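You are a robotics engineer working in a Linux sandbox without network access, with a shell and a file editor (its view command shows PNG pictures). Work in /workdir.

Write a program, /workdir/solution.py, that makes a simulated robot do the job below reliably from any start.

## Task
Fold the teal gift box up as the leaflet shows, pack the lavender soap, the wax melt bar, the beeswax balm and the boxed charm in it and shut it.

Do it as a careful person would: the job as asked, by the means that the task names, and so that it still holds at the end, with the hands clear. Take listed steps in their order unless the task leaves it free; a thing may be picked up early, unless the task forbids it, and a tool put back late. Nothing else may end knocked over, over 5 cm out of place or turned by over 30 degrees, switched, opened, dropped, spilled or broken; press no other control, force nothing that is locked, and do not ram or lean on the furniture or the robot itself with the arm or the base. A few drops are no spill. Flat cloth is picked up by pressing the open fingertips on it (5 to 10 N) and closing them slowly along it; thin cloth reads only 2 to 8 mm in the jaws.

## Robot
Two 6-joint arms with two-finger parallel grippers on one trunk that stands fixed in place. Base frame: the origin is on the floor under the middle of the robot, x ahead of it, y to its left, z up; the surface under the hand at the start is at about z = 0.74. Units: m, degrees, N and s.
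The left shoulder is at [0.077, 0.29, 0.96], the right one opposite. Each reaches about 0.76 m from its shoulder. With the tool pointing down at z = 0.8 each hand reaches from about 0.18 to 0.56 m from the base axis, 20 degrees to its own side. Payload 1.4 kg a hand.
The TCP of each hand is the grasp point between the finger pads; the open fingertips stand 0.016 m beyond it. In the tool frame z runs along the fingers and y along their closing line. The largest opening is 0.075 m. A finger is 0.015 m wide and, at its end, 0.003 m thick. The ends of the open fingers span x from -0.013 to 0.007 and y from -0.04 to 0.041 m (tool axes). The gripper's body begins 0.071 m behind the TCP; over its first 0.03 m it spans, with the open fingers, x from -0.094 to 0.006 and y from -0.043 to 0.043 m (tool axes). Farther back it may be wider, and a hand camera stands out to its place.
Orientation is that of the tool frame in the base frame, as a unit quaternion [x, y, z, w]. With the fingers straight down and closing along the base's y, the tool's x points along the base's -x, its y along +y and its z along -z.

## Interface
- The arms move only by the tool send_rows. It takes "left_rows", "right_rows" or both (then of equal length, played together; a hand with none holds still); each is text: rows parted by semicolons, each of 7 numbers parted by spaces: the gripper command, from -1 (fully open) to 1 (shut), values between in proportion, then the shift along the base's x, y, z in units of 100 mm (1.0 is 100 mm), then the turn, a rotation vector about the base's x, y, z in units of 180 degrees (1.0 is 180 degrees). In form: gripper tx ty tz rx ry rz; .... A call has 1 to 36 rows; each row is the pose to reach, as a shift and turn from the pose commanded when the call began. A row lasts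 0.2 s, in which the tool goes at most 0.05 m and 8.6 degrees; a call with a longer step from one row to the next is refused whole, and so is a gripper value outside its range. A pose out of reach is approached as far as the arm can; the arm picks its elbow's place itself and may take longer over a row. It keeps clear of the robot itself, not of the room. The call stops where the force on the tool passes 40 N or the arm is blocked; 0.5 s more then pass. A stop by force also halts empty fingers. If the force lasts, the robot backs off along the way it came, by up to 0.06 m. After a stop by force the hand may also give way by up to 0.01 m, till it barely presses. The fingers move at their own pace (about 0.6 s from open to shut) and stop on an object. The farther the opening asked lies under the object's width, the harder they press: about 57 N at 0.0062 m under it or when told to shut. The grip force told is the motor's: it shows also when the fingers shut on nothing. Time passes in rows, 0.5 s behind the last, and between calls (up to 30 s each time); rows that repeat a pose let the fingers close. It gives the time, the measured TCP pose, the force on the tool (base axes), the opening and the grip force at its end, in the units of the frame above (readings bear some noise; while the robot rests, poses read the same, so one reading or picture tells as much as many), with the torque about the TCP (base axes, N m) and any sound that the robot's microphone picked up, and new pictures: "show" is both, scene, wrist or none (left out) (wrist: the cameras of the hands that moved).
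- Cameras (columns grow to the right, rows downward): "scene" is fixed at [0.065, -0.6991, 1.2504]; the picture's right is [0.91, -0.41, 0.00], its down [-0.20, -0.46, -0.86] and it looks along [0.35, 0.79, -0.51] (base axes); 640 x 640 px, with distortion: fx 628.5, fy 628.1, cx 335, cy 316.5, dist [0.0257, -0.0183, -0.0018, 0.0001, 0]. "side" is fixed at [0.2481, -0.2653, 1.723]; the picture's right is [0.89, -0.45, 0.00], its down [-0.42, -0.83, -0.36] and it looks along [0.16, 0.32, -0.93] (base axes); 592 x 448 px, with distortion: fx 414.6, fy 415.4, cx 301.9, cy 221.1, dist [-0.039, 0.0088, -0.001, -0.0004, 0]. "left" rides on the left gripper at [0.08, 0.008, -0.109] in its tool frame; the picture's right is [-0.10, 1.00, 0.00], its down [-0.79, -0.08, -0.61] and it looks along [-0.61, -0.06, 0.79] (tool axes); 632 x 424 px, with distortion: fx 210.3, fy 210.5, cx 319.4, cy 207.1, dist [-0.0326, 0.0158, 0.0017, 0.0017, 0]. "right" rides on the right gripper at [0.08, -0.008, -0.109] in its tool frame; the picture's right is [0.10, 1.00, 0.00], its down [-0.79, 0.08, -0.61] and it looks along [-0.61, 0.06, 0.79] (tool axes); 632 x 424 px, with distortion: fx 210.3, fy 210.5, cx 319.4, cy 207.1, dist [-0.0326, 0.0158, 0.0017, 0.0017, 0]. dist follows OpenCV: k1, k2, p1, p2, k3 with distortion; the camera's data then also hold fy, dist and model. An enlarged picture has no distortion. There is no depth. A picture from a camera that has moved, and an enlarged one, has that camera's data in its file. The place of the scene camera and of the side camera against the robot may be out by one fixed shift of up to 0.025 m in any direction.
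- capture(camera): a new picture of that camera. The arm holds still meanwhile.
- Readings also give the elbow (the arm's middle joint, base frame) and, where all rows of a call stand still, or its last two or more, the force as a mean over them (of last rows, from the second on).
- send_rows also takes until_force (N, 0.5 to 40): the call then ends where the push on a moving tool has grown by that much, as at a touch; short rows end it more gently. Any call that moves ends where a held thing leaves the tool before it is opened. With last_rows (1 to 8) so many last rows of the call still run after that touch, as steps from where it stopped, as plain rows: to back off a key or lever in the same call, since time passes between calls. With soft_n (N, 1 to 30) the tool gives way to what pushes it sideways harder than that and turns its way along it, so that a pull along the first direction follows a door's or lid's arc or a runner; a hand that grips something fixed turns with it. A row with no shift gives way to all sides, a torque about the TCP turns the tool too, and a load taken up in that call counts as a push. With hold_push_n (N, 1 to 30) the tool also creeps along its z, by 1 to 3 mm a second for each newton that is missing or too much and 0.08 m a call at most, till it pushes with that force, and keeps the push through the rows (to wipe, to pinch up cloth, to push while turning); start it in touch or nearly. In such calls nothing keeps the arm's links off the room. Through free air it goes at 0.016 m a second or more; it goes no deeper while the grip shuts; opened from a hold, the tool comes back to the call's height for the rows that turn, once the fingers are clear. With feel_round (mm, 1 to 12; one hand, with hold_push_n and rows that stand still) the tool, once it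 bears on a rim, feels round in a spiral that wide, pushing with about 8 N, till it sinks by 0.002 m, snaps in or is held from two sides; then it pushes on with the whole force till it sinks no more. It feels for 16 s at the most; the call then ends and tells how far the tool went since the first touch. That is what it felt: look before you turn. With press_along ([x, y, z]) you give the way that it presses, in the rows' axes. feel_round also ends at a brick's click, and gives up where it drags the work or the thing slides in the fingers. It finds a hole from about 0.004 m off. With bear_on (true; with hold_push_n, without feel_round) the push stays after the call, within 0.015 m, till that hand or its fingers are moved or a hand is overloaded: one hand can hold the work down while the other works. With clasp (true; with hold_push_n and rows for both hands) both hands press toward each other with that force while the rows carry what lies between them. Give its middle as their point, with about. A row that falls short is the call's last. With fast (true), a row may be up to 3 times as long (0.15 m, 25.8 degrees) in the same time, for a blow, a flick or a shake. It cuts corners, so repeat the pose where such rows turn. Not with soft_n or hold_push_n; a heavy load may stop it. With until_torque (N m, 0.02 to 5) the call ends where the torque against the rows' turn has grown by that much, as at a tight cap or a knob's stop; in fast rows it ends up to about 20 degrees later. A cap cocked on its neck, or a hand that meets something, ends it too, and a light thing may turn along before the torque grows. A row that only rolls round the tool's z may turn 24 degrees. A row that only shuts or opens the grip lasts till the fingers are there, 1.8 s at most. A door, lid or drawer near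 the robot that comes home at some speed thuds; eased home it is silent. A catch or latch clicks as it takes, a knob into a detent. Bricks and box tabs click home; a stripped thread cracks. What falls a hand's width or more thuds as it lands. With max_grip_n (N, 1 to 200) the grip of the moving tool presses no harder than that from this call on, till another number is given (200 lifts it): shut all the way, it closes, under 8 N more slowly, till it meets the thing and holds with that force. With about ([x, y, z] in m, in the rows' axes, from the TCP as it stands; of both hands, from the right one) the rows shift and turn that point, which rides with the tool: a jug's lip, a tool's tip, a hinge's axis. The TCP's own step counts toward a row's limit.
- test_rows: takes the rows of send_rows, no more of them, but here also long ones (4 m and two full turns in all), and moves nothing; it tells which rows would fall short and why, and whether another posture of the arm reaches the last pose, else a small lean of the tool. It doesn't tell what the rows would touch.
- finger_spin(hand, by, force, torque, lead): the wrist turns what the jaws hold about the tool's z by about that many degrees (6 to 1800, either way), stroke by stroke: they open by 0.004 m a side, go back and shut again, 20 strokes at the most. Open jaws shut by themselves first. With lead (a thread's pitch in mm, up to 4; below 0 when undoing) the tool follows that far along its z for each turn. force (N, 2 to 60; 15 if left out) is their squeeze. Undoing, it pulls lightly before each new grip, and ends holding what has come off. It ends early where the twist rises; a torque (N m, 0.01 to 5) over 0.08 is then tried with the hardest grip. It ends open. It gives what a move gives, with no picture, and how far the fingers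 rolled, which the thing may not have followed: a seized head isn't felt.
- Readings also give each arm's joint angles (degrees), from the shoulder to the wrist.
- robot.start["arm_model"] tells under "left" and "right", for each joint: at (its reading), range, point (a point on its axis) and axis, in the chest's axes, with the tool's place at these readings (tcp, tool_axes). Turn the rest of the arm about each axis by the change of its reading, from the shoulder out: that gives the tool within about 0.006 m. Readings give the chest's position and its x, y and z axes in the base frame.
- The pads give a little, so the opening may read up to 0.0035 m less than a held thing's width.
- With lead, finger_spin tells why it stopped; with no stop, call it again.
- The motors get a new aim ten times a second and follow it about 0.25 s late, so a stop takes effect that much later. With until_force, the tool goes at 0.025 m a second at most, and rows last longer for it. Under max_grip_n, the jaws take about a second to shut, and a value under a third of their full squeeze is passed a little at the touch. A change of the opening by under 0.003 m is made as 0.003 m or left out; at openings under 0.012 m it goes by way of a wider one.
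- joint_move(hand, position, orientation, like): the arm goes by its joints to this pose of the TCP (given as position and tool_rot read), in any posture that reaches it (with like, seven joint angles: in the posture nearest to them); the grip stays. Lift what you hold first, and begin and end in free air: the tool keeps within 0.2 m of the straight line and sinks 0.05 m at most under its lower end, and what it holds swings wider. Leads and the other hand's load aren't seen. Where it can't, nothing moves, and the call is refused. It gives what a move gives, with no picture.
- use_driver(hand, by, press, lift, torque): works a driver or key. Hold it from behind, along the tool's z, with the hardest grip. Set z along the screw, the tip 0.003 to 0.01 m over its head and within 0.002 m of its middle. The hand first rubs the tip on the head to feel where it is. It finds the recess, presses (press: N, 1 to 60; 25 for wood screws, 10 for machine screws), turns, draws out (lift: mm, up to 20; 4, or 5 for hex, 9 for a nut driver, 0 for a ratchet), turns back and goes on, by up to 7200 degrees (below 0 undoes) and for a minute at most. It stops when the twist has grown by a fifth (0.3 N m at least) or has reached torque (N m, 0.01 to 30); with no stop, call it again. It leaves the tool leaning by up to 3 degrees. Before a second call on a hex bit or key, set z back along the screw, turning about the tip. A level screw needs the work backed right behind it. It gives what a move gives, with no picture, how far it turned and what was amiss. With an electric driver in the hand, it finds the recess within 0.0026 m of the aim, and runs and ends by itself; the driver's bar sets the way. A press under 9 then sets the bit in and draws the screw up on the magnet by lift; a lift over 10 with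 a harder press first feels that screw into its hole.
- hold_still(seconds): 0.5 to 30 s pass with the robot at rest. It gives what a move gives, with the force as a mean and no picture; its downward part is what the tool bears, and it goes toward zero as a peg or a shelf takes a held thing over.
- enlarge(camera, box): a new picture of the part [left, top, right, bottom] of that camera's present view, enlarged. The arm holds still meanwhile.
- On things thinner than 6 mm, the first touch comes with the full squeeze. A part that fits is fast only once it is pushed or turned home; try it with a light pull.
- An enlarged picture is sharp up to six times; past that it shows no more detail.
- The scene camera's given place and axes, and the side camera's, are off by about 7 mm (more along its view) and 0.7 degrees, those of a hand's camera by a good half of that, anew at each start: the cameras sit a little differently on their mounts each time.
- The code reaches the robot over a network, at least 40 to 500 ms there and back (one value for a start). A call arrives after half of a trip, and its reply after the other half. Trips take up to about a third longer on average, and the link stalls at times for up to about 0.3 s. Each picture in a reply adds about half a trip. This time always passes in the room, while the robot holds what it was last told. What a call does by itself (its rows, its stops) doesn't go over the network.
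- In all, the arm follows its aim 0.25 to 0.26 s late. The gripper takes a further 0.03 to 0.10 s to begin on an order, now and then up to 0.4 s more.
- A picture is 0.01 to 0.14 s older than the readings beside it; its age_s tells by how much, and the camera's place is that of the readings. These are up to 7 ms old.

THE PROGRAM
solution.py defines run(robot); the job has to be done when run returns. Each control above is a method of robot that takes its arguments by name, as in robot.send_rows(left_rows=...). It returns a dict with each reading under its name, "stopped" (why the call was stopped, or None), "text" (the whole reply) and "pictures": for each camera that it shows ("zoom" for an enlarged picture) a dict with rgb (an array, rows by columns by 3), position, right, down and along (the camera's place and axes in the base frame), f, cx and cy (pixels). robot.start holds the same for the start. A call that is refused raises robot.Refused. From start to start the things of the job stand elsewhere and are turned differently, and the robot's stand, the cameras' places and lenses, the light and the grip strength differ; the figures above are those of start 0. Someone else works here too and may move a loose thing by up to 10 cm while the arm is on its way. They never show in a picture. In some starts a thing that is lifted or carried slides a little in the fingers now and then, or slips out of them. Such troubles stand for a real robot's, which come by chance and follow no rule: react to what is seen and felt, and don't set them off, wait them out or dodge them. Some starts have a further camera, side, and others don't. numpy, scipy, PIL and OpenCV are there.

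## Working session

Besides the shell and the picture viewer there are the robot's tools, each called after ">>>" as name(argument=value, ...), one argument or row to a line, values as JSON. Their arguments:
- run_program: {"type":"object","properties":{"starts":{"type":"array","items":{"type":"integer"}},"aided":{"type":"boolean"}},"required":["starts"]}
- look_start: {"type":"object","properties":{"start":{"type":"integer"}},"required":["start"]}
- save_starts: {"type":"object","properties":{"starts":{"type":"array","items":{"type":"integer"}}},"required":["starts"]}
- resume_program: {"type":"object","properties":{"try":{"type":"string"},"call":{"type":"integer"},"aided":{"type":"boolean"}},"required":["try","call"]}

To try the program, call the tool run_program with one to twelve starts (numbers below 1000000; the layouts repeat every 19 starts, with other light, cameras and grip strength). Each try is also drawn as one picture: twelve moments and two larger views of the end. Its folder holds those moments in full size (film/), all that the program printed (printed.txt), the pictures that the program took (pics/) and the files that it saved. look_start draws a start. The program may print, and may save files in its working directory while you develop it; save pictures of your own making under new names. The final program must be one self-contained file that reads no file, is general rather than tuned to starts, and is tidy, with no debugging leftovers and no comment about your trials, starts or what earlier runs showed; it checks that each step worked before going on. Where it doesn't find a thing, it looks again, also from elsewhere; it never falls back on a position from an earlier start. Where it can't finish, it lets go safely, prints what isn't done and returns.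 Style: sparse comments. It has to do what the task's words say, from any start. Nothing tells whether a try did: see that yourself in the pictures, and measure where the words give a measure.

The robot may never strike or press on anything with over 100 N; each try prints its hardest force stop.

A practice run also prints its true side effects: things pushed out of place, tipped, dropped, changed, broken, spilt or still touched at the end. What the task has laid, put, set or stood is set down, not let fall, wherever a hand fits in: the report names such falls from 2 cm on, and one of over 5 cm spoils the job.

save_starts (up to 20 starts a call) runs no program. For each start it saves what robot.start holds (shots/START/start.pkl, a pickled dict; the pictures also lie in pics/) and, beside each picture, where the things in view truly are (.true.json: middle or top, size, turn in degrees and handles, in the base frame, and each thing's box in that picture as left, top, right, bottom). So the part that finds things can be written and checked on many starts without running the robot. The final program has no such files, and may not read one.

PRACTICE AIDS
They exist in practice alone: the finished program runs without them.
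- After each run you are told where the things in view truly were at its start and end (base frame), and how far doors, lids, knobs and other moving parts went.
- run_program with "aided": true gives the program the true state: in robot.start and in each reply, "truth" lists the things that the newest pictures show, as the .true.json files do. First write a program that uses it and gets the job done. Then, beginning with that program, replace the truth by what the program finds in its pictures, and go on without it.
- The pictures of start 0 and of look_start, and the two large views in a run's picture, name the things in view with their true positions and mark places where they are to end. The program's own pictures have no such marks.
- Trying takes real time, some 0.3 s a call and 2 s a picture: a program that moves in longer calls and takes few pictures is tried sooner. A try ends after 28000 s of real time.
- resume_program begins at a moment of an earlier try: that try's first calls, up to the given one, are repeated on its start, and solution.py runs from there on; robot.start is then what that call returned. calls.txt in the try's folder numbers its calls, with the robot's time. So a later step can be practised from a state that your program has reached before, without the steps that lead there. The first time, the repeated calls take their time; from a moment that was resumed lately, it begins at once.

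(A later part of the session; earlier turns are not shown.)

```bash
cd /workdir/dev; cat p6_see.py
```

```text
class View:
    """A picture and the pose of its camera (x right, y down, z along)."""

    def __init__(self, picture, pose, blockers=()):
        self.pose = pose
        self.focal = np.array([picture['f'], picture.get('fy', picture['f'])])
        self.centre = np.array([picture['cx'], picture['cy']])
        self.dist = picture.get('dist', np.zeros(5))
        self.rgb = np.float32(picture['rgb'])
        self.blockers = np.reshape(blockers, (-1, 4))
        red, green, _ = cv2.split(self.rgb)
        self.teal = (green - red) / (green + red + 16)
        self.card = cv2.GaussianBlur(self.teal, (0, 0), 1.5) > 0.16
        dark = np.float32((self.rgb.max(-1) < 70) & ~self.card)
        self.arms = cv2.dilate(cv2.erode(dark, np.ones((7, 7))), np.ones((13, 13)))

    def project(self, points):
        local = carry(invert(self.pose), points)
        xy = local[..., :2] / np.maximum(local[..., 2:], 1e-3)
        r2 = np.minimum((xy ** 2).sum(-1, keepdims=True), 6)
        k1, k2, p1, p2 = self.dist[:4]
        return self.centre + self.focal * (xy * (1 + k1 * r2 + k2 * r2 ** 2 + 2 * xy @ [[p2], [p1]]) + r2 * [p2, p1])

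    def sample(self, image, pixels, extend=True):
        border = cv2.BORDER_REPLICATE if extend else cv2.BORDER_CONSTANT
        return cv2.remap(image, np.float32(pixels), None, cv2.INTER_LINEAR, borderMode=border)

    def verdicts(self):
        """Per pixel: 1 for card, -1 for anything else that is light, 0 for the dark of the arms."""
        return cv2.GaussianBlur(np.float32(np.where(self.card, 1, -1.0 * (self.rgb.max(-1) > 70))), (0, 0), 2)

    def shows(self, points):
        """Whether these points lie in the picture, with no arm before them."""
        pixels = self.project(points)
        seen = ((pixels > 3) & (pixels < np.array(self.teal.shape[::-1]) - 4)).all(-1)
        seen &= self.sample(self.arms, pixels[None])[0] < 0.5
        rays, balls = points - self.pose[:3, 3], self.blockers[:, :3] - self.pose[:3, 3]
        along = np.clip(unit(rays) @ balls.T, 0, np.linalg.norm(rays, axis=-1, keepdims=True))
        miss = (balls ** 2).sum(1) - 2 * along * (unit(rays) @ balls.T) + along ** 2
        return seen & (miss > self.blockers[:, 3] ** 2).all(-1)


def panel_edges():
    """Points along all outlines: panel number, place, outward direction, and whether the card is cut there."""
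    found = []
    for number, panel in enumerate(PANELS.values()):
        for hole, corners in enumerate(panel.contours):
            sense = np.sign(cv2.contourArea(np.float32(corners[:, :2]), True)) * (-1 if hole else 1)
            for a, b in zip(corners, np.roll(corners, -1, 0)):
                out, count = np.cross(unit(b - a), Z) * sense, int(np.linalg.norm(b - a) / 0.0045)
                found += [[number, *(a + (b - a) * (k + 0.5) / count), *out] for k in range(count)]
    found = np.array(found)
    beyond = found[:, 1:4] + 0.001 * found[:, 4:]
    return found[:, 0].astype(int), found[:, 1:4], found[:, 4:], ~np.any([p.covers(beyond) for p in PANELS.values()], 0)


OWNER, EDGE, OUTWARD, CUT = panel_edges()
NAMES = list(PANELS)


def hinges_of(name):
    return [] if name == 'base' else [name] + hinges_of(PANELS[name].parent)


MOVES = np.array([[hinge in hinges_of(name) for hinge in NAMES] for name in NAMES])


def card_depth(frames, eye, points):
    """How far along each ray, as a share of the way to its point, the nearest card lies."""
    nearest = np.full(len(points), np.inf)
    for name, panel in PANELS.items():
        back = invert(frames[name])
        start, rays = carry(back, eye), (points - eye) @ back[:3, :3].T
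        share = (CARD / 2 - start[2]) / (rays[:, 2] + 1e-12)
        hit = (share > 0) & panel.covers(start + share[:, None] * rays)
        nearest[hit] = np.minimum(nearest[hit], share[hit])
    return nearest


Marks = namedtuple('Marks', 'owner point across pixel normal stripe cut')


def expected_marks(view, box):
    """Edges that the view should show: steps from teal to other things, and pale cut edges between teal faces."""
    frames, eye = box.frames(), view.pose[:3, 3]
    poses = np.array([frames[name] for name in NAMES])[OWNER]
    points = np.einsum('nij,nj->ni', poses[:, :3, :3], EDGE) + poses[:, :3, 3]
    planes = np.array([invert(frames[name])[2] for name in NAMES]) - [0, 0, 0, CARD / 2]
    edge_on = planes[np.abs(planes @ [*eye, 1]) < 0.016]
    keep = np.flatnonzero(view.shows(points) & (np.abs(points @ edge_on[:, :3].T + edge_on[:, 3]) > 0.003).all(1))
    points, faces = points[keep], poses[keep, :3, 2]
    outward = np.einsum('nij,nj->ni', poses[keep, :3, :3], OUTWARD[keep])
    rays = points - eye
    across = unit(np.cross(rays, np.cross(faces, outward)))
    across *= np.sign((across * outward).sum(1, keepdims=True))
    near_face = -CARD / 2 * np.sign((faces * rays).sum(1)) * (faces * across).sum(1)
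    pixel = view.project(points)
    normal = (view.project(points + MM * across) - pixel) / MM
    along = unit(view.project(points + MM * np.cross(faces, outward)) - pixel)
    normal -= along * (normal * along).sum(1, keepdims=True)
    scale = np.linalg.norm(normal, axis=1) + 1e-9
    probes = [points + across * offset[:, None] for offset in
              (0 * scale, np.abs(near_face) + 2.5 / scale, np.abs(near_face) + 4.5 / scale, near_face - 2.5 / scale)]
    here, outside, further, inside = card_depth(frames, eye, np.vstack(probes)).reshape(4, -1)
    hidden = 1 - 0.006 / np.linalg.norm(rays, axis=1)
    width = -2 * near_face * scale
    stripe = np.isfinite(outside)
    good = (np.minimum(here, outside) > hidden) & np.isfinite(inside) \
        & np.where(stripe, CUT[keep] & (width > 1.6), np.isinf(further))
    points += across * np.where(stripe | ~CUT[keep], 0, near_face)[:, None]
    marks = OWNER[keep], points, across / scale[:, None], view.project(points), unit(normal), stripe * width, CUT[keep]
    return Marks(*(field[good] for field in marks))


def responses(view, marks, reach):
    """How well each mark fits at each half-pixel offset along its normal."""
    pad = 8
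    offsets = np.arange(-2 * (reach + pad), 2 * (reach + pad) + 1) / 2
    lines = marks.pixel[:, None] + offsets[:, None] * marks.normal[:, None]
    along = marks.normal[:, None, ::-1] * [1, -1]
    teal = np.mean([view.sample(view.teal, lines + k * along) for k in (-1.5, 0, 1.5)], 0)
    teal = np.clip(teal / max(0.08, 0.6 * np.percentile(teal, 80)), 0, 1)
    columns = np.arange(2 * pad, len(offsets) - 2 * pad)
    span = np.minimum(np.round(marks.stripe + 3), 2 * pad).astype(int)[:, None]
    before, after = (np.take_along_axis(teal, columns + k * span, 1) for k in (-1, 1))
    middle = (teal[:, columns - 1] + teal[:, columns] + teal[:, columns + 1]) / 3
    step = (before + teal[:, columns - 1] - after - teal[:, columns + 1]) / 2
    return offsets[columns], np.where(marks.stripe[:, None] > 0, np.minimum(before, after) - middle, step)


def support(view, box, reach=2):
    """The number of marks that the picture bears out, and the number expected."""
    marks = expected_marks(view, box)
    if not len(marks.owner):
        return 0.0, 0
    return np.clip(responses(view, marks, reach)[1].max(1) / 0.5, 0, 1).sum(), len(marks.owner)


def merit(view, box):
    found, expected = support(view, box)
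    return found - 0.45 * expected


ARM_SPREAD = np.r_[np.radians([0.8, 0.8, 0.8, 3, 3, 3]), 0.004, 0.004, 0.004]
POSTURE_SPREAD = np.radians([0.1, 0.1, 0.12, 0.3, 0.3, 0.3])
PLACE, KEPT, ANGLES, POSTURE = slice(0, 3), slice(0, 21), slice(21, 36), slice(36, 42)
ARM_ERRORS = {'left': slice(3, 12), 'right': slice(12, 21)}


class Fit:
    """One step of a Kalman filter over the box's place and the arms' errors, with the folds' angles fitted alongside."""

    def __init__(self, view, arm, box, covariance, doubt):
        self.view, self.arm, self.prior, self.doubt = copy.copy(view), arm, box, doubt
        loose = [doubt.get(name, 4 if box.angles[name] else 0.5) for name in NAMES]
        self.covariance = np.diag(np.r_[np.zeros(KEPT.stop), np.radians(loose), POSTURE_SPREAD] ** 2)
        self.covariance[KEPT, KEPT] = covariance
        self.state = np.zeros(POSTURE.stop)
        self.update()

    def update(self):
        arm, state = self.arm, self.state
        errors = state[ARM_ERRORS[arm.side]]
        tool, self.jacobian = arm.jacobian(arm.q + arm.offset + errors[:6] + state[POSTURE])
        self.tool = frame(arm.shift + errors[6:]) @ tool
        self.view.pose = self.tool @ arm.mount
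        changes = dict(zip(NAMES, np.degrees(state[ANGLES])))
        self.box = Box(nudged(self.prior.pose, np.r_[state[:2], 0, 0, 0, state[2]]),
                       {name: angle + changes[name] * (name in self.doubt or angle != 0)
                        for name, angle in self.prior.angles.items()})

    def slopes(self, marks):
        """Pixels by which each mark moves with each part of the state."""
        frames = self.box.frames()
        creases = np.array([carry(frames[name], panel.crease) for name, panel in PANELS.items()])
        axes = np.array([frames[name][:3, :3] @ panel.axis for name, panel in PANELS.items()])
        pull = marks.across / (marks.across ** 2).sum(1, keepdims=True)
        joints = -np.c_[pull, np.cross(marks.point - self.tool[:3, 3], pull)] @ self.jacobian
        J = np.zeros((len(pull), POSTURE.stop))
        J[:, PLACE] = np.c_[pull[:, :2], np.cross(marks.point - self.box.pose[:3, 3], pull)[:, 2]]
        J[:, ANGLES] = MOVES[marks.owner] * (np.cross(marks.point[:, None] - creases, pull[:, None]) * axes).sum(2)
        J[:, ARM_ERRORS[self.arm.side]] = np.c_[joints, -pull]
        J[:, POSTURE] = joints
        return J

    def improve(self, reaches):
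        precision = self.precision = np.linalg.inv(self.covariance)
        for reach in reaches:
            marks = expected_marks(self.view, self.box)
            if not len(marks.owner):
                return
            offsets, fits = responses(self.view, marks, reach)
            peak = (fits * np.exp(-(offsets / reach) ** 2)).argmax(1)
            near = np.maximum(fits - 0.15, 0) ** 2 * (np.abs(offsets - offsets[peak, None]) <= 1.5) + 1e-9
            miss = near @ offsets / near.sum(1)
            weight = (fits[np.arange(len(peak)), peak] > 0.3) * np.where(marks.cut, 1, 0.25) / (0.5 + reach / 3) ** 2
            J, step = self.slopes(marks), np.zeros(POSTURE.stop)
            for _ in range(5):
                w = weight / (1 + ((miss - J @ step) / (reach / 4)) ** 2)
                self.precision = J.T @ (J * w[:, None]) + precision
                step = np.linalg.solve(self.precision, J.T @ (w * miss) - precision @ self.state)
            self.state += step
            self.update()

    @property
    def merit(self):
        return merit(self.view, self.box)

    def try_angles(self, name, angles):
        now = self.box.angles[name]
        angle = max(angles, key=lambda a: merit(self.view, self.box.bent({name: a})) - 0.01 * abs(a - now))
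        self.prior = self.prior.bent({name: angle})
        self.state[ANGLES.start + NAMES.index(name)] = 0
        self.update()

    def trusted(self):
        found, expected = support(self.view, self.box)
        return found > 30 and found > 0.68 * expected

    def spread(self, name):
        k = ANGLES.start + NAMES.index(name)
        return np.degrees(np.sqrt(np.linalg.inv(self.precision)[k, k]))


def locate(views, box, span, swing):
    """Searches for the place at which the box's outline best matches the teal in the views."""
    frames, back = box.frames(), invert(box.pose)
    poses = np.array([frames[name] for name in NAMES])[OWNER[::4]]
    inner, outer = (np.einsum('nij,nj->ni', poses[:, :3, :3], EDGE[::4] + k * OUTWARD[::4]) + poses[:, :3, 3]
                    for k in (-0.01, 0.014))
    probes = []
    for view in views:
        beyond = outer[np.isinf(card_depth(frames, view.pose[:3, 3], outer))]
        votes = np.r_[np.full(len(inner), len(beyond) / len(inner)), -np.ones(len(beyond))]
        probes.append((view, view.verdicts(), carry(back, np.vstack([inner, beyond])), votes))
    pose = box.pose
    for reach, step, sweep, angle_step in ((span, 0.016, swing, 8), (0.016, 0.004, 8, 2)):
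        steps = np.arange(-reach, reach + MM, step)
        shifts = np.array([(x, y, 0) for x in steps for y in steps])
        found = []
        for angle in np.arange(-sweep, sweep + 1, angle_step):
            turned = frame(pose[:3, 3], rz(angle) @ pose[:3, :3])
            scores = sum(view.sample(verdicts, view.project(carry(turned, points) + shifts[:, None]), False) @ votes
                         for view, verdicts, points, votes in probes)
            found.append((scores.max(), frame(shifts[scores.argmax()]) @ turned))
        pose = max(found, key=lambda entry: entry[0])[1]
    return Box(pose, box.angles)


def apex(view, point):
    """The pixel of the dark fingertip that is expected at this point."""
    pixel, r = view.project(point), int(view.focal[0] * 0.11)
    corner, up = np.maximum(pixel.astype(int) - r, 0), unit(view.project(point + MM * X) - pixel)
    patch = cv2.GaussianBlur(view.rgb.max(-1), (0, 0), 0.8)[corner[1]:int(pixel[1] + 1.5 * r), corner[0]:int(pixel[0] + r)]
    dark, light = np.percentile(patch[-r // 3:], 5), np.median(patch[:r // 3])
    _, labels, stats, _ = cv2.connectedComponentsWithStats(np.uint8(patch < dark + 0.55 * (light - dark)))
    if light < dark + 25 or len(stats) < 2:
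        raise Trouble('the fingertips are not seen')
    spots = np.argwhere(labels == 1 + stats[1:, 4].argmax())[:, ::-1] + corner
    heights = spots @ up
    top = spots[heights > heights.max() - view.focal[0] * 0.004].mean(0)
    return top + up * (heights.max() + 0.3 - top @ up)


def trimmed_mount(view, opening):
    """The pose of a hand's camera, in tool axes, that explains where the fingertips appear."""
    tips = np.array([[0.0055, finger * (opening / 2 + 0.003), 0.016] for finger in (-1, 1)])
    seen = np.array([apex(view, tip) for tip in tips])
    fit = least_squares(lambda shift: (view.project(tips - MM * shift) - seen).ravel(), np.zeros(3))
    if np.linalg.norm(fit.x) > 28 or np.abs(fit.fun).max() > view.focal[0] * 0.007:
        raise Trouble('the fingertips are not where they should be')
    return frame(MM * fit.x) @ view.pose


class Watcher(Rig):
    """A rig that follows the box with its hand cameras."""

    def __init__(self, robot):
        super().__init__(robot)
        self.covariance = np.diag(np.r_[0.03, 0.03, 0.15, ARM_SPREAD, ARM_SPREAD] ** 2)
        # The shift makes up for what the joint offsets do to the fingertips in the middle of the table.
        for hand, arm in self.arms.items():
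            mixing, part = np.eye(9), ARM_ERRORS[hand]
            middle = self.joints(hand, [tool_at(frame([0.38, 0.1 * SIGN[hand], 0.8], DOWN))])[0]
            mixing[6:, :6] = -arm.jacobian(middle)[1][:3]
            self.covariance[part, part] = mixing @ self.covariance[part, part] @ mixing.T

    def view(self, hand):
        picture = self.call('capture', camera=hand)['pictures'][hand]
        self.arms[hand].read_camera(picture)
        pose = self.arms[hand].pose() @ self.arms[hand].mount
        balls = np.vstack([body(arm, arm.q, arm.opening) for arm in self.arms.values()])
        return View(picture, pose, balls[np.linalg.norm(balls[:, :3] - pose[:3, 3], axis=1) > balls[:, 3] + 0.03])

    def disturb(self, distance):
        self.covariance[PLACE, PLACE] += np.diag([distance, distance, 6 * distance]) ** 2

    def fitted(self, hand, view, box, unsure, afresh):
        covariance = self.covariance.copy()
        covariance[PLACE, PLACE] += afresh * np.diag([0.03, 0.03, 0.15]) ** 2
        fit = Fit(view, self.arms[hand], box, covariance, dict.fromkeys(unsure, 8))
        fit.improve((32, 24, 16, 10, 6, 4))
        for name, angles in unsure.items():
            fit.try_angles(name, angles)
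        fit.improve((6, 4, 3, 3))
        return fit

    def look(self, hand, unsure=None, view=None):
        """Updates the box from this hand's camera; unsure gives the angles to be tried for some folds."""
        unsure, view = unsure or {}, view or self.view(hand)
        fit = self.fitted(hand, view, self.box, unsure, False)
        if not fit.trusted():
            fit = self.fitted(hand, view, locate([view], self.box, 0.12, 32), unsure, True)
        if not fit.trusted():
            raise Trouble('the box is not seen where it should be')
        self.accept(fit)
        return fit

    def glance(self, hand, unsure=None, view=None):
        try:
            return self.look(hand, unsure, view)
        except Trouble:
            return None

    def find_box(self):
        views, angles = [self.view(hand) for hand in SIDES], self.box and self.box.angles
        guesses = [locate(views, Box(frame([0.42, 0, TABLE], rz(yaw)), angles), 0.2, 48) for yaw in range(0, 360, 90)]
        fits = [[self.fitted(hand, view, guess, {}, True) for hand, view in zip(SIDES, views)] for guess in guesses]
        fit = max(max(fits, key=lambda pair: sum(fit.merit for fit in pair)), key=lambda fit: fit.merit)
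        if not fit.trusted():
            raise Trouble('the box is not seen')
        self.accept(fit)

    def accept(self, fit):
        self.box, self.covariance = fit.box, np.linalg.inv(fit.precision)[KEPT, KEPT]
        for hand, arm in self.arms.items():
            errors = fit.state[ARM_ERRORS[hand]]
            arm.offset, arm.shift = arm.offset + errors[:6], arm.shift + errors[6:]
        fit.arm.local = fit.state[POSTURE]

    def trim_cameras(self):
        """Finds each camera's place on its hand from the fingertips, seen against changing ground."""
        pictures = {hand: [] for hand in SIDES}
        for shift in (0.02, 0.02, -0.04):
            self.move({hand: [tool_at(frame(shift * (X + SIGN[hand] * Y)) @ arm.aim().pose)]
                       for hand, arm in self.arms.items()}, hold=2)
            for hand in SIDES:
                pictures[hand].append(self.call('enlarge', camera=hand, box=[225, 145, 415, 272])['pictures']['zoom'])
        for hand, arm in self.arms.items():
            brightest = pictures[hand][0] | {'rgb': np.max([picture['rgb'] for picture in pictures[hand]], 0)}
            arm.mount = trimmed_mount(View(brightest, arm.told_mount), arm.opening)
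```

```bash
cd /workdir/dev; sed -n 1,290p p7_fold.py
```

```text
Plan = namedtuple('Plan', 'score hand stroke balls ordered', defaults=(None, None, None, None))
# A crease keeps this share of its fold. A side that is folded nearly flat leaves its ears splayed outward.
SET, SPLAYED = 0.56, -42


def level(v):
    return unit(v * [1, 1, 0])


def ramp(x, xs, ys):
    return float(np.interp(x, xs, ys))


def rated(rig, hand, stroke, obstacles):
    """Scores a stroke by its nearness to joint limits and obstacles; 1 is comfortable."""
    arm, aims = rig.arms[hand], stroke.keys()
    joints = rig.joints(hand, aims)
    if joints is None:
        return Plan(-9)
    # The robot keeps its commands, not just its arms, clear of itself; a push is commanded well past the touch.
    orders = [arm.pushing(q, aim.force) for q, aim in zip(joints, aims)]
    balls = np.array([body(arm, q, aim.opening) for q, aim in zip(joints, aims)])
    ordered = np.array([body(arm, q, aim.opening, True) for q, aim in zip(orders, aims)])
    solid = np.vstack(balls[:, :-2 * len(FINGER)])
    room = min(off_trunk(np.vstack(balls)), off_trunk(np.vstack(ordered)), off_table(solid), apart(solid, obstacles))
    room = min([room] + [apart(balls[k], obstacles) + 0.006 for k in getattr(stroke, 'UNTOUCHED', ())])
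    score = min(1, min(map(arm.margin, joints)) / 12, 0.3 + min(map(arm.margin, orders)) / 8, 0.4 + room / 0.025)
    return Plan(score - stroke.cost, hand, stroke, balls, ordered)


def best(plans, what):
    plan = max(plans, key=lambda plan: plan.score, default=Plan(-9))
    if plan.score < -0.3:
        raise Trouble(f'no hand can {what}')
    return plan


class Pin:
    """Shut fingers that hold the card down."""

    def __init__(self, spot, R, weight, cost):
        self.spot, self.R, self.weight, self.cost = spot, R, weight, cost

    def aim(self, height, weight=0.0):
        return tip_at(self.spot + Z * height, self.R, force=-weight * Z)

    def keys(self):
        return [self.aim(0.06), self.aim(0, self.weight)]


def plan_pin(rig, work, spots, weight):
    hand, plans = other(work.hand), []
    standing = rig.obstacles()
    standing = standing[standing[:, 2] + standing[:, 3] > TABLE + 0.01]
    for rank, spot in enumerate(spots):
        reach = (spot - rig.arms[hand].points[0]) * [1, 1, 0]
        away, force = level(spot - work.balls[1, -1, :3]), bearable(rig.arms[hand], spot, weight)
        for yaw, lean, pitch in itertools.product((0, -45, 45, -90, 90), (10, 20, 30), (-10, 0, 10, 20)):
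            R = attitude(heading(reach) + yaw, lean * away - pitch * unit(reach))
            pin = Pin(spot, R, force, 0.05 * rank + abs(yaw) / 1000 + (1 + R[2, 2]) * 1.5)
            plan = rated(rig, hand, pin, standing)
            if plan.score > -0.3:
                ordered = apart(plan.ordered[1], np.vstack(work.ordered))
                room = min(ordered / 0.025, apart(plan.balls[1], np.vstack(work.balls)) / 0.03,
                           0.5 + apart(np.vstack(plan.balls), standing) / 0.015)
                plans.append(plan._replace(score=min(plan.score, room - pin.cost)))
    return best(plans, 'hold the card down')


def make_way(rig, plan):
    hand = other(plan.hand)
    arm = rig.arms[hand]
    if apart(body(arm, arm.q, arm.opening), np.vstack([*plan.balls, *plan.ordered])) < 0.04:
        rig.travel(hand, rest_aim(hand))


def go_over(rig, hand, aim):
    """Takes a hand to a place to look from."""
    balls = [body(rig.arms[hand], q, aim.opening) for q in rig.joints(hand, [aim]) or ()]
    make_way(rig, Plan(0, hand, None, balls, balls))
    rig.travel(hand, aim, hold=2)


def recheck(rig, hand, unsure=None, needed=True):
    """Looks at the box, which must still be about where the plans have it."""
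    before = rig.box.pose
    rig.disturb(0.005)
    (rig.look if needed else rig.glance)(hand, unsure)
    moved = gap(before, rig.box.pose)
    if np.linalg.norm(moved[:3]) + 0.1 * abs(moved[5]) > 0.035:
        raise Trouble('the box has moved')
    return rig.box.pose @ invert(before)


def press(rig, plan):
    pin = plan.stroke
    make_way(rig, plan)
    rig.travel(plan.hand, pin.aim(0.06), hold=2)
    pin.spot = carry(recheck(rig, plan.hand, needed=False), pin.spot)
    rig.move({plan.hand: [pin.aim(0.008)]})
    rig.move({plan.hand: [pin.aim(0), pin.aim(0, pin.weight)]}, step=0.008)


def let_up(rig, plan):
    rig.move({plan.hand: [plan.stroke.aim(0), plan.stroke.aim(0.06)]}, step=0.02)


class Fold:
    """A stroke across a crease that lies on the table; finger is the one on the outside."""
    ALONG = 0, -0.02, 0.02

    def __init__(self, box, name, top, along, finger, pitch):
        panel = PANELS[name]
        self.recipe = name, top, along, finger, pitch
        self.out, self.axis = box.way(panel.out), box.way(panel.axis)
        self.crease = carry(box.pose, panel.crease) + along * self.axis
        self.length, self.start = panel.length, box.angles[name]
        self.top, self.finger, self.pitch = top, finger, pitch
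        self.cost = abs(along) * 3 + abs(pitch - 8) / 300

    def attitude(self, lean):
        z = -turn(self.axis * np.radians(-lean)) @ Z
        y = self.finger * np.cross(self.axis, z)
        return np.stack([np.cross(y, z), y, z], 1) @ ry(-self.pitch)

    def radial(self, angle):
        return turn(self.axis * np.radians(angle)) @ self.out

    def way(self, angle):
        return self.radial(angle + 90)


def plan_fold(rig, kind, name, top, hands=SIDES):
    obstacles = rig.obstacles()
    return best([rated(rig, hand, kind(rig.box, name, top, along, finger, pitch), obstacles)
                 for hand in hands for finger in (-1, 1) for along in kind.ALONG
                 for pitch in (-5, 8, 15, 22, 29, 35)], 'fold the ' + name)


def plan_pinned(rig, kind, name, top, spots):
    """The best pair of a stroke by one hand and a pin by the other."""
    pairs = []
    for hand in SIDES:
        with suppress(Trouble):
            work = plan_fold(rig, kind, name, top, [hand])
            pairs.append((work, plan_pin(rig, work, [rig.box.at(*spot, 3) for spot in spots], 22)))
    if not pairs:
        raise Trouble(f'the hands cannot fold the {name}')
    return max(pairs, key=lambda pair: pair[0].score + pair[1].score)


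def bearable(arm, spot, weight):
    """The push, up to this weight, that the arm's shoulder can give at that spot."""
    return min(weight, 10 / np.linalg.norm((spot - arm.points[0])[:2]))


class Pry(Fold):
    """The inner finger pins the card, the outer one grips the cut edge, and the hand rolls the panel off the table."""
    INSIDE = 0.013

    def aim(self, roll, slack=0.01, up=0.0, weight=0.0, inward=0.0):
        point = self.crease - self.INSIDE * self.out + (CARD / 2 + up) * Z
        return tip_at(point, self.attitude(2.7 - roll), self.length + self.INSIDE + slack, -self.finger,
                      -weight * Z - inward * self.out)

    def rolled(self, roll, weight):
        return self.aim(roll, -0.003, 0, weight, weight * ramp(roll, [0, 20], [0.22, 0.26]))._replace(opening=0.0)

    def keys(self):
        return [self.aim(0, up=0.05), self.aim(0, weight=25), self.rolled(self.top, 25), self.aim(self.top / 2, up=0.05)]


def lift_edge(rig, hand, pry):
    arm, first = rig.arms[hand], max(0.0, 0.75 * pry.start - 2)
    weight = bearable(arm, pry.crease, 28)
    rig.move({hand: [pry.aim(first, up=0.008)]})
    rig.settle(hand)
    rig.move({hand: [pry.aim(first), pry.aim(first, weight=weight), pry.aim(first, 0.003, weight=weight)]}, step=0.005)
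    rig.grip(hand, 0.0, weight / 2)
    rig.move({hand: [pry.rolled(first, weight)]})
    rig.grip(hand, 0.0, 0.8 * weight)
    for rolls in np.array_split(np.arange(first + 2, pry.top + 1, 2), 2):
        rig.move({hand: [pry.rolled(roll, weight) for roll in rolls]})
        rig.say('  rolled', arm.opening, arm.force)
        if arm.opening < pry.length - 0.008:
            break
    else:
        rig.call('hold_still', seconds=2)
        rig.move({hand: [pry.rolled(pry.top / 2, weight)]})
    arm.width = max(arm.opening, pry.length) + 0.012
    rig.rise(hand, 0.05)


class Flip(Fold):
    """The outer finger hooks under a lifted edge and turns the panel over its crease."""
    OPENING = 0.03
    DEPTH = 0.008

    @property
    def radius(self):
        return self.length - self.DEPTH

    def place(self, out, up, force=(0, 0, 0), lean=15):
        point = self.crease + self.out * out + Z * (up - CARD / 2)
        return tip_at(point, self.attitude(lean), self.OPENING, self.finger, force)

    def aim(self, angle, force=0.0, back=0.0):
        lean = ramp(angle, [25, 60], [18, 30])
        point = self.length * self.radial(angle) - self.DEPTH * self.radial(max(angle, 90 - lean))
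        push = self.way(angle) - ramp(angle, [10, 30, 60], [1.2, 0.7, 0.15]) * self.radial(angle)
        push *= force * ramp(angle, [15, 30, 50, 75], [1, 1.35, 1.35, 1])
        return self.place(point @ self.out + back, max(point[2] + CARD / 2, 0.001), push, lean)

    def keys(self):
        return [self.place(self.length + 0.01, 0.06), self.aim(10, back=0.012), self.aim(40, 7), self.aim(90, 6),
                self.aim(self.top, 8), self.place(0.035, 0.07, lean=30)]


def sweep(rig, hand, stroke, start, force, most):
    """Leads a fold on in short steps, pushing harder where the fingertip trails."""
    goal = angle = start
    for _ in range(14):
        last, goal = goal, min(max(angle + 22, goal), stroke.top)
        rig.move({hand: [stroke.aim(a, force) for a in np.linspace(last, goal, 4)[1:]]}, step=0.02)
        trail, way = tip_of(stroke.aim(goal), stroke.finger) - rig.tip(hand, stroke.finger), stroke.way(goal)
        lag = trail @ way
        rig.say('  sweep', round(goal), round(force, 1), np.round([lag, trail @ np.cross(way, stroke.axis)], 4) * 1000)
        if np.linalg.norm(trail - max(lag, 0) * way) > 0.022:
            raise Trouble('the finger has slipped off the card')
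        angle = goal - np.degrees(lag / stroke.radius)
        if goal == stroke.top and lag < 0.0015:
            break
        force = float(np.clip(force + 0.7 * lag / rig.arms[hand].give(way), 0, most))


def turn_over(rig, hand, flip, seconds):
    """Hooks the finger under the lifted edge, overfolds the panel and lets it spring back."""
    angle = flip.start
    rig.move({hand: [flip.aim(angle, back=0.012)]}, step=0.015)
    rig.move({hand: [flip.aim(angle), flip.aim(angle + 2, 3)]}, step=0.008)
    sweep(rig, hand, flip, angle + 2, 5, 12)
    rig.call('hold_still', seconds=seconds)
    rig.move({hand: [flip.aim(flip.top - 20, 2)] + [flip.aim(a) for a in np.arange(flip.top - 40, 55, -20)]
              + [flip.place(0.035, 0.045, lean=30), flip.place(0.035, 0.07, lean=30)]}, step=0.02, hold=2)


def astride(frames, name, place, finger, lean):
    """The tool pose with a standing panel between the fingertips, leaning in the panel's plane."""
    y = finger * frames[name][:3, 2]
    z = turn(np.radians(np.cross(Z, lean))) @ -Z
    z = unit(z - y * (z @ y))
    return frame(carry(frames[name], place) - 0.016 * z, np.stack([np.cross(y, z), y, z], 1))


def toward_shoulder(rig, hand, point):
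    return level(rig.arms[hand].points[0] - point)


class Roll(Fold):
    """The inner finger leads the front up, over the ears and down inside, while the outer one backs the wall."""
    ALONG = 0,
    SPAN = 0.046

    def place(self, inward, up, lean, opening=0.0, force=(0, 0, 0)):
        point = self.crease - inward * self.out + (up - CARD / 2) * Z
        return tip_at(point, self.attitude(lean), opening, -self.finger, force)

    def lead(self, angle):
        """Leads the inner wall, which bends before the rest as it rises, to this angle from the table."""
        wall = ramp(angle, [0, 15, 100, 115], [0, 3, 85, 89])
        point = 0.047 * self.radial(wall) + ramp(angle, [10, 70], [0.039, 0.034]) * self.radial(angle)
        push = ramp(angle, [95, 130], [3, 7]) * self.way(angle + ramp(angle, [110, 150], [0, 15]))
        return self.place(-point @ self.out, point[2] + 0.001, ramp(angle, [55, 115], [40, 22]),
                          ramp(angle, [70, 150], [0, self.SPAN]), push)

    def plunge(self, up, weight):
        return self.place(0.035, up, ramp(up, [0.015, 0.04], [0, 18]), self.SPAN,
                          weight * (0.3 * self.out - Z))

    def clamp(self, opening, up=0.008, lean=0, weight=0):
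        return tip_at(self.crease - 0.0035 * self.out + up * Z, self.attitude(lean), opening, force=-weight * Z)

    def keys(self):
        return [self.place(-0.11, 0.06, 20), self.place(-0.11, 0.007, 40), *map(self.lead, (10, 60, 110, 150, 180)),
                self.plunge(0.04, 10), self.clamp(0, lean=-15, weight=6), self.clamp(0.03, 0.07)]


def roll_over(rig, hand, roll):
    """Leads the front up, over the ears and down, until the fingers are astride the double wall."""
```

```bash
cd /workdir/dev; sed -n 291,560p p7_fold.py
```

```text
    rig.move({hand: [roll.place(-0.11, 0.007, 40), roll.place(-0.092, 0.007, 40)]}, step=0.008)
    rig.move({hand: [roll.lead(angle) for angle in range(10, 181, 10)]}, step=0.008)
    for weight in (5, 10, 16):
        rig.move({hand: [roll.plunge(0.04, weight + 3), roll.plunge(0.025, weight)]}, step=0.005)
        rig.say('plunge', weight, carry(invert(rig.box.pose), rig.tip(hand, -roll.finger)) * 1000)
        if rig.tip(hand, -roll.finger)[2] < TABLE + 0.028:
            rig.move({hand: [roll.plunge(0.014, 1), roll.clamp(0.02)]}, step=0.005)
            return
    raise Trouble('the inner wall does not go down')


def click_home(rig, hand, roll):
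    """Squeezes the double wall and rolls the hand inward, which draws the tabs down into their slots."""
    rig.clicks = 0
    for squeeze, lean in ((45, -12), (55, -14), (55, -17), (55, -20)):
        rig.grip(hand, 0.0, squeeze)
        rig.say('squeezed', rig.arms[hand].opening)
        rig.move({hand: [roll.clamp(0, lean=lean * share, weight=6) for share in (0.25, 0.5, 0.75, 1)]}, hold=3)
        rig.say('  leaned', rig.arms[hand].opening, [arm.force for arm in rig.arms.values()])
        rig.move({hand: [roll.clamp(0.025)]})
        if rig.clicks >= 2:
            break
    rig.move({hand: [roll.clamp(0.03, 0.07)]}, hold=2)


class Tuck:
    """Shut fingertips swing an ear inward round its upright crease, pushing low down at first."""
    UNTOUCHED = 1,

    def __init__(self, box, name, top, skew, pitch):
        panel = PANELS[name]
        self.recipe = name, top, skew, pitch
        self.flat, self.out = box.way(panel.out), box.way(PANELS[panel.parent].out)
        self.axis = np.cross(self.out, self.flat)
        self.crease = carry(box.pose, panel.crease * [1, 1, 0]) + 0.001 * self.out
        self.top, self.finger, self.radius = top, 0, 0.036
        self.start = box.angles[name] - 32 if box.angles[name] > 5 else SPLAYED - 26
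        self.yaw = heading(turn(self.axis * np.radians(skew)) @ self.flat)
        self.leans = [self.lean(angle, slack, pitch) for angle, slack in ((15, -0.2), (top, 0.4))]
        self.cost = sum(np.linalg.norm(lean) for lean in self.leans) / 150

    def way(self, angle):
        return turn(self.axis * np.radians(angle + 90)) @ self.flat

    def lean(self, angle, slack, pitch):
        """The least lean at which the tip, not the finger's flank, meets the ear."""
        way = self.way(angle)
        for more in range(0, 60, 4):
            lean = pitch - more * way
            flanks = np.array([(x, y, -1) for x in (0, -0.8) for y in (-0.2, 0.2)]) @ attitude(self.yaw, lean).T
            if (flanks @ way / flanks[:, 2]).max() < slack:
                break
        return lean

    def aim(self, angle, force=0.0, up=0.0):
        s = ramp(angle, [25, self.top - 10], [0, 1])
        point = self.crease + self.way(angle - 90) * ramp(angle, [20, 70], [0.044, 0.036])
        return tip_at(point + Z * (up + ramp(angle, [25, 75], [0.013, 0.028])),
                      attitude(self.yaw, (1 - s) * self.leans[0] + s * self.leans[1]), force=force * self.way(angle))

    def keys(self):
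        return [self.aim(self.start, up=0.05), self.aim(self.start), self.aim(40, 2.5), self.aim(80, 2.5),
                self.aim(self.top + 15, 3), self.aim(40, up=0.045)]


def plan_tuck(rig, hand, name, top):
    obstacles, back = rig.obstacles(), toward_shoulder(rig, hand, carry(rig.box.pose, PANELS[name].crease))
    return best([rated(rig, hand, Tuck(rig.box, name, top, skew, pitch * back), obstacles)
                 for skew in range(-120, 50, 15) for pitch in (-10, 0, 12, 24)], 'fold the ' + name)


def swing_in(rig, hand, tuck, seconds):
    rig.move({hand: tuck.keys()[:2]}, step=0.015)
    rig.move({hand: [tuck.aim(a, ramp(a - tuck.start, [18, 48], [0, 2.5])) for a in np.linspace(tuck.start, 80, 9)]},
             step=0.012)
    sweep(rig, hand, tuck, 80, 2, 6)
    rig.call('hold_still', seconds=seconds)
    rig.move({hand: [tuck.aim(a) for a in np.linspace(tuck.top, 40, 5)[1:]] + [tuck.aim(40, up=0.045)]}, step=0.02, hold=2)


class Draw:
    """Shut fingertips, pressed down at a point that goes with a thing, slide that from the start to the goal."""

    def __init__(self, touch, start, goal, R, cost):
        self.touch, self.start, self.goal, self.R, self.cost = touch, start, goal, R, cost

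    def aim(self, place, up=0.0, weight=0.0):
        return tip_at(carry(place, self.touch) + up * Z, self.R, force=-weight * Z)

    def keys(self):
        return [self.aim(self.start, 0.05), self.aim(self.start), self.aim(self.goal), self.aim(self.goal, 0.05)]

    def play(self, rig, hand):
        rig.move({hand: [self.aim(self.start, 0.01)]}, step=0.02)
        rig.settle(hand)
        rig.move({hand: [self.aim(self.start, 0, 4), self.aim(self.goal, 0, 4), self.aim(self.goal)]}, step=0.01)
        rig.move({hand: [self.aim(self.goal, 0.05)]}, hold=2)


def draws(rig, touch, start, goal, cost, obstacles):
    for hand, roll, pitch in itertools.product(SIDES, (-90, 0, 90), (0, 15, 30, 45, 55, 62)):
        back = toward_shoulder(rig, hand, carry(start, touch))
        R = attitude(heading(-back) + roll, pitch * back)
        yield rated(rig, hand, Draw(touch, start, goal, R, cost + pitch / 400), obstacles)


def plan_turn(rig, angle):
    """A fingertip on the table pushes one end of the flat blank aside, which turns it about the other."""
    plans, sense = [], np.sign(angle)
    for (x, y), centre in (((210, -137), -75), ((-150, 100), 165)):
        touch = MM * np.array([x, y * sense, 0])
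        goal = about(rig.box.at(centre, 0), rz(angle)) @ rig.box.pose
        if min(carry(place, touch)[0] for place in (rig.box.pose, goal)) > 0.29:
            plans += draws(rig, touch, rig.box.pose, goal, abs(goal[0, 3] - 0.4), rig.obstacles())
    return best(plans, 'turn the blank')


def slide_blank(rig, plan):
    hand, draw = plan.hand, plan.stroke
    make_way(rig, plan)
    rig.travel(hand, draw.keys()[0], hold=2)
    draw.start = recheck(rig, hand, needed=False) @ draw.start
    draw.play(rig, hand)
    rig.box = Box(draw.goal, rig.box.angles)
    rig.disturb(0.02)
    rig.look(hand)


class Haul:
    """A standing side wall serves as the handle by which the box slides over the table."""
    OPENING = 0.03

    def __init__(self, boxes, name, along, finger, lean):
        panel = PANELS[name]
        self.place = panel.crease + along * X + 0.02 * panel.out
        self.boxes, self.name, self.finger, self.lean = boxes, name, finger, lean
        self.cost = np.linalg.norm(lean) / 150 + abs(along - 0.025) * 2

    def aim(self, box, opening=0.0, up=0.0, weight=0.0):
        pose = astride(box.frames(), self.name, self.place, self.finger, self.lean)
        return tool_at(frame(up * Z) @ pose, opening, -weight * Z)

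    def keys(self):
        return [self.aim(self.boxes[0], self.OPENING, 0.05)] + [self.aim(box) for box in self.boxes[::2]] \
            + [self.aim(self.boxes[-1], self.OPENING, 0.05)]


def slide_path(box, pose, share):
    """Places of the box on its way to the pose, kept from swinging out beyond either end."""
    swing = wrap(heading(pose[:3, 0]) - heading(box.pose[:3, 0]))
    limit = max(box.balls()[:, 0].max(), Box(pose, box.angles).balls()[:, 0].max())
    boxes = []
    for s in np.linspace(0, share, 2 * int(abs(swing * share) / 25) + 3):
        here = frame(box.pose[:3, 3] + s * (pose[:3, 3] - box.pose[:3, 3]), rz(s * swing) @ box.pose[:3, :3])
        here[0, 3] -= max(0, Box(here, box.angles).balls()[:, 0].max() - limit)
        boxes.append(Box(here, box.angles))
    return boxes


def plan_haul(rig, box, pose, hands=SIDES):
    walls = [f'{side} side' for side in SIDES if box.angles[f'{side} side'] > 55]
    plans = []
    for share in (1, 0.7, 0.4):
        boxes = slide_path(box, pose, share)
        for hand, name, along, finger, lean in itertools.product(hands, walls, (0.025, -0.01), (-1, 1), (0, 15, 30)):
            haul = Haul(boxes, name, along, finger, lean * toward_shoulder(rig, hand, box.pose[:3, 3]))
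            haul.cost += (1 - share) * 0.4 + 0.3 * (share < 1)
            plans.append(rated(rig, hand, haul, np.empty((0, 4))))
    return best(plans, 'move the box')


def take_wall(rig, hand, haul, squeeze=25):
    rig.travel(hand, haul.aim(rig.box, haul.OPENING, 0.05), hold=2)
    recheck(rig, hand)
    rig.move({hand: [haul.aim(rig.box, haul.OPENING, 0.05), haul.aim(rig.box, haul.OPENING)]}, step=0.02)
    rig.grip(hand, 0.0, squeeze)
    rig.say('  grip', rig.arms[hand].opening)


def leave_wall(rig, hand, haul):
    rig.grip(hand, haul.OPENING)
    rig.move({hand: [haul.aim(rig.box, haul.OPENING, 0.05)]}, step=0.02, hold=2)
    rig.disturb(0.01)


def drag(rig, hand, haul):
    rig.travel(other(hand), rest_aim(other(hand)))
    take_wall(rig, hand, haul)
    rig.move({hand: [haul.aim(box) for box in haul.boxes[1:]]}, step=0.02, hold=2)
    rig.box = haul.boxes[-1]
    leave_wall(rig, hand, haul)
    rig.look(hand)


class Swing(Fold):
    """The inner finger leads the back wall up and the lid over; in the end the outer one backs the wall."""
    ALONG = 0,
    AJAR = 160

    def lead(self, angle, force=0.0, back=0.0, brace=0.0):
        """The angle is the lid's, from the table."""
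        radius = ramp(angle, [115, 142, 156, self.AJAR, 180], [0.125, 0.06, 0.06, 0.069, 0.066])
        point = self.crease + 0.045 * self.radial(ramp(angle, [0, 100, 110], [0, 88, 90])) + radius * self.radial(angle)
        return tip_at(point - (back + 0.002) * self.way(angle), self.attitude(ramp(angle, [60, 120], [40, 25])),
                      ramp(angle, [115, 140], [0, OPEN]), -self.finger, force * self.way(angle) - brace * self.out)

    def before(self, angle):
        aim = self.lead(angle, back=0.012)
        return aim._replace(pose=frame(0.04 * self.out) @ aim.pose)

    def keys(self):
        return [self.before(12)] + [self.lead(angle, 2) for angle in np.linspace(12, self.top, 6)]


class Nudge(Fold):
    """Shut fingertips, coming from the front, bend the flap of the nearly shut lid in over the front wall."""
    ALONG = 0,

    def __init__(self, box, *recipe):
        super().__init__(box, *recipe)
        self.box = box

    def guard(self, inward, up, weight=0.0):
        """Fingertips astride the wall's outer corner."""
        return tip_at(self.crease - inward * self.out + (up - CARD / 2) * Z, self.attitude(35), 0.01, -self.finger,
                      -weight * (Z + 0.15 * self.out))

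    def flush(self, up, weight=0.0):
        """One fingertip over the wall and one over the lid, so that the lid is pressed no further than level."""
        return tip_at(self.crease - 0.004 * self.out + (0.0465 + up) * Z, self.attitude(0), 0.015, self.finger,
                      -weight * Z)

    def aim(self, bend, lid=Swing.AJAR, force=0.0, back=0.0):
        flap = self.box.bent({'back wall': 90, 'lid': lid - 90, 'lid flap': bend}).frames()['lid flap']
        point = carry(flap, PANELS['lid flap'].crease + [0.027, 0, -0.004])
        return tip_at(point + back * self.out, self.attitude(30), force=force * flap[:3, 2])

    def keys(self):
        return [self.aim(55, back=0.035), self.aim(55), self.aim(self.top, force=4), self.flush(0, 8)]


def tuck_flap(rig, front, nudge, back, swing):
    """The hands press toward each other until the span between them shows the flap bent past the wall."""
    span = (tip_of(nudge.aim(nudge.top)) - swing.crease) @ nudge.out + 0.002
    for bend, force in ((55, 0), (70, 1.5), (85, 3), (100, 4.5)):
        rig.move({front: [nudge.aim(bend, force=force)], back: [swing.lead(swing.AJAR, 2, brace=force)]}, step=0.008)
    for _ in range(6):
        rig.move({front: [nudge.aim(nudge.top, force=force)], back: [swing.lead(swing.AJAR, 2, brace=force)]},
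                 step=0.005, hold=2)
        short = (rig.tip(front) - rig.tip(back, swing.finger)) @ nudge.out - span
        rig.say('  nudged', force, short * 1000)
        if short < 0.0005:
            break
        force += min(2, 250 * short + 0.3)
    rig.move({front: [nudge.aim(nudge.top, 167, force)], back: [swing.lead(167, 3.5, brace=force)]}, step=0.005, hold=2)
    rig.note('tucked')
    rig.move({front: [nudge.aim(100, 167), nudge.aim(90, 165, back=0.02)], back: [swing.lead(168, 2.5, brace=1)] * 2},
             step=0.005)
```

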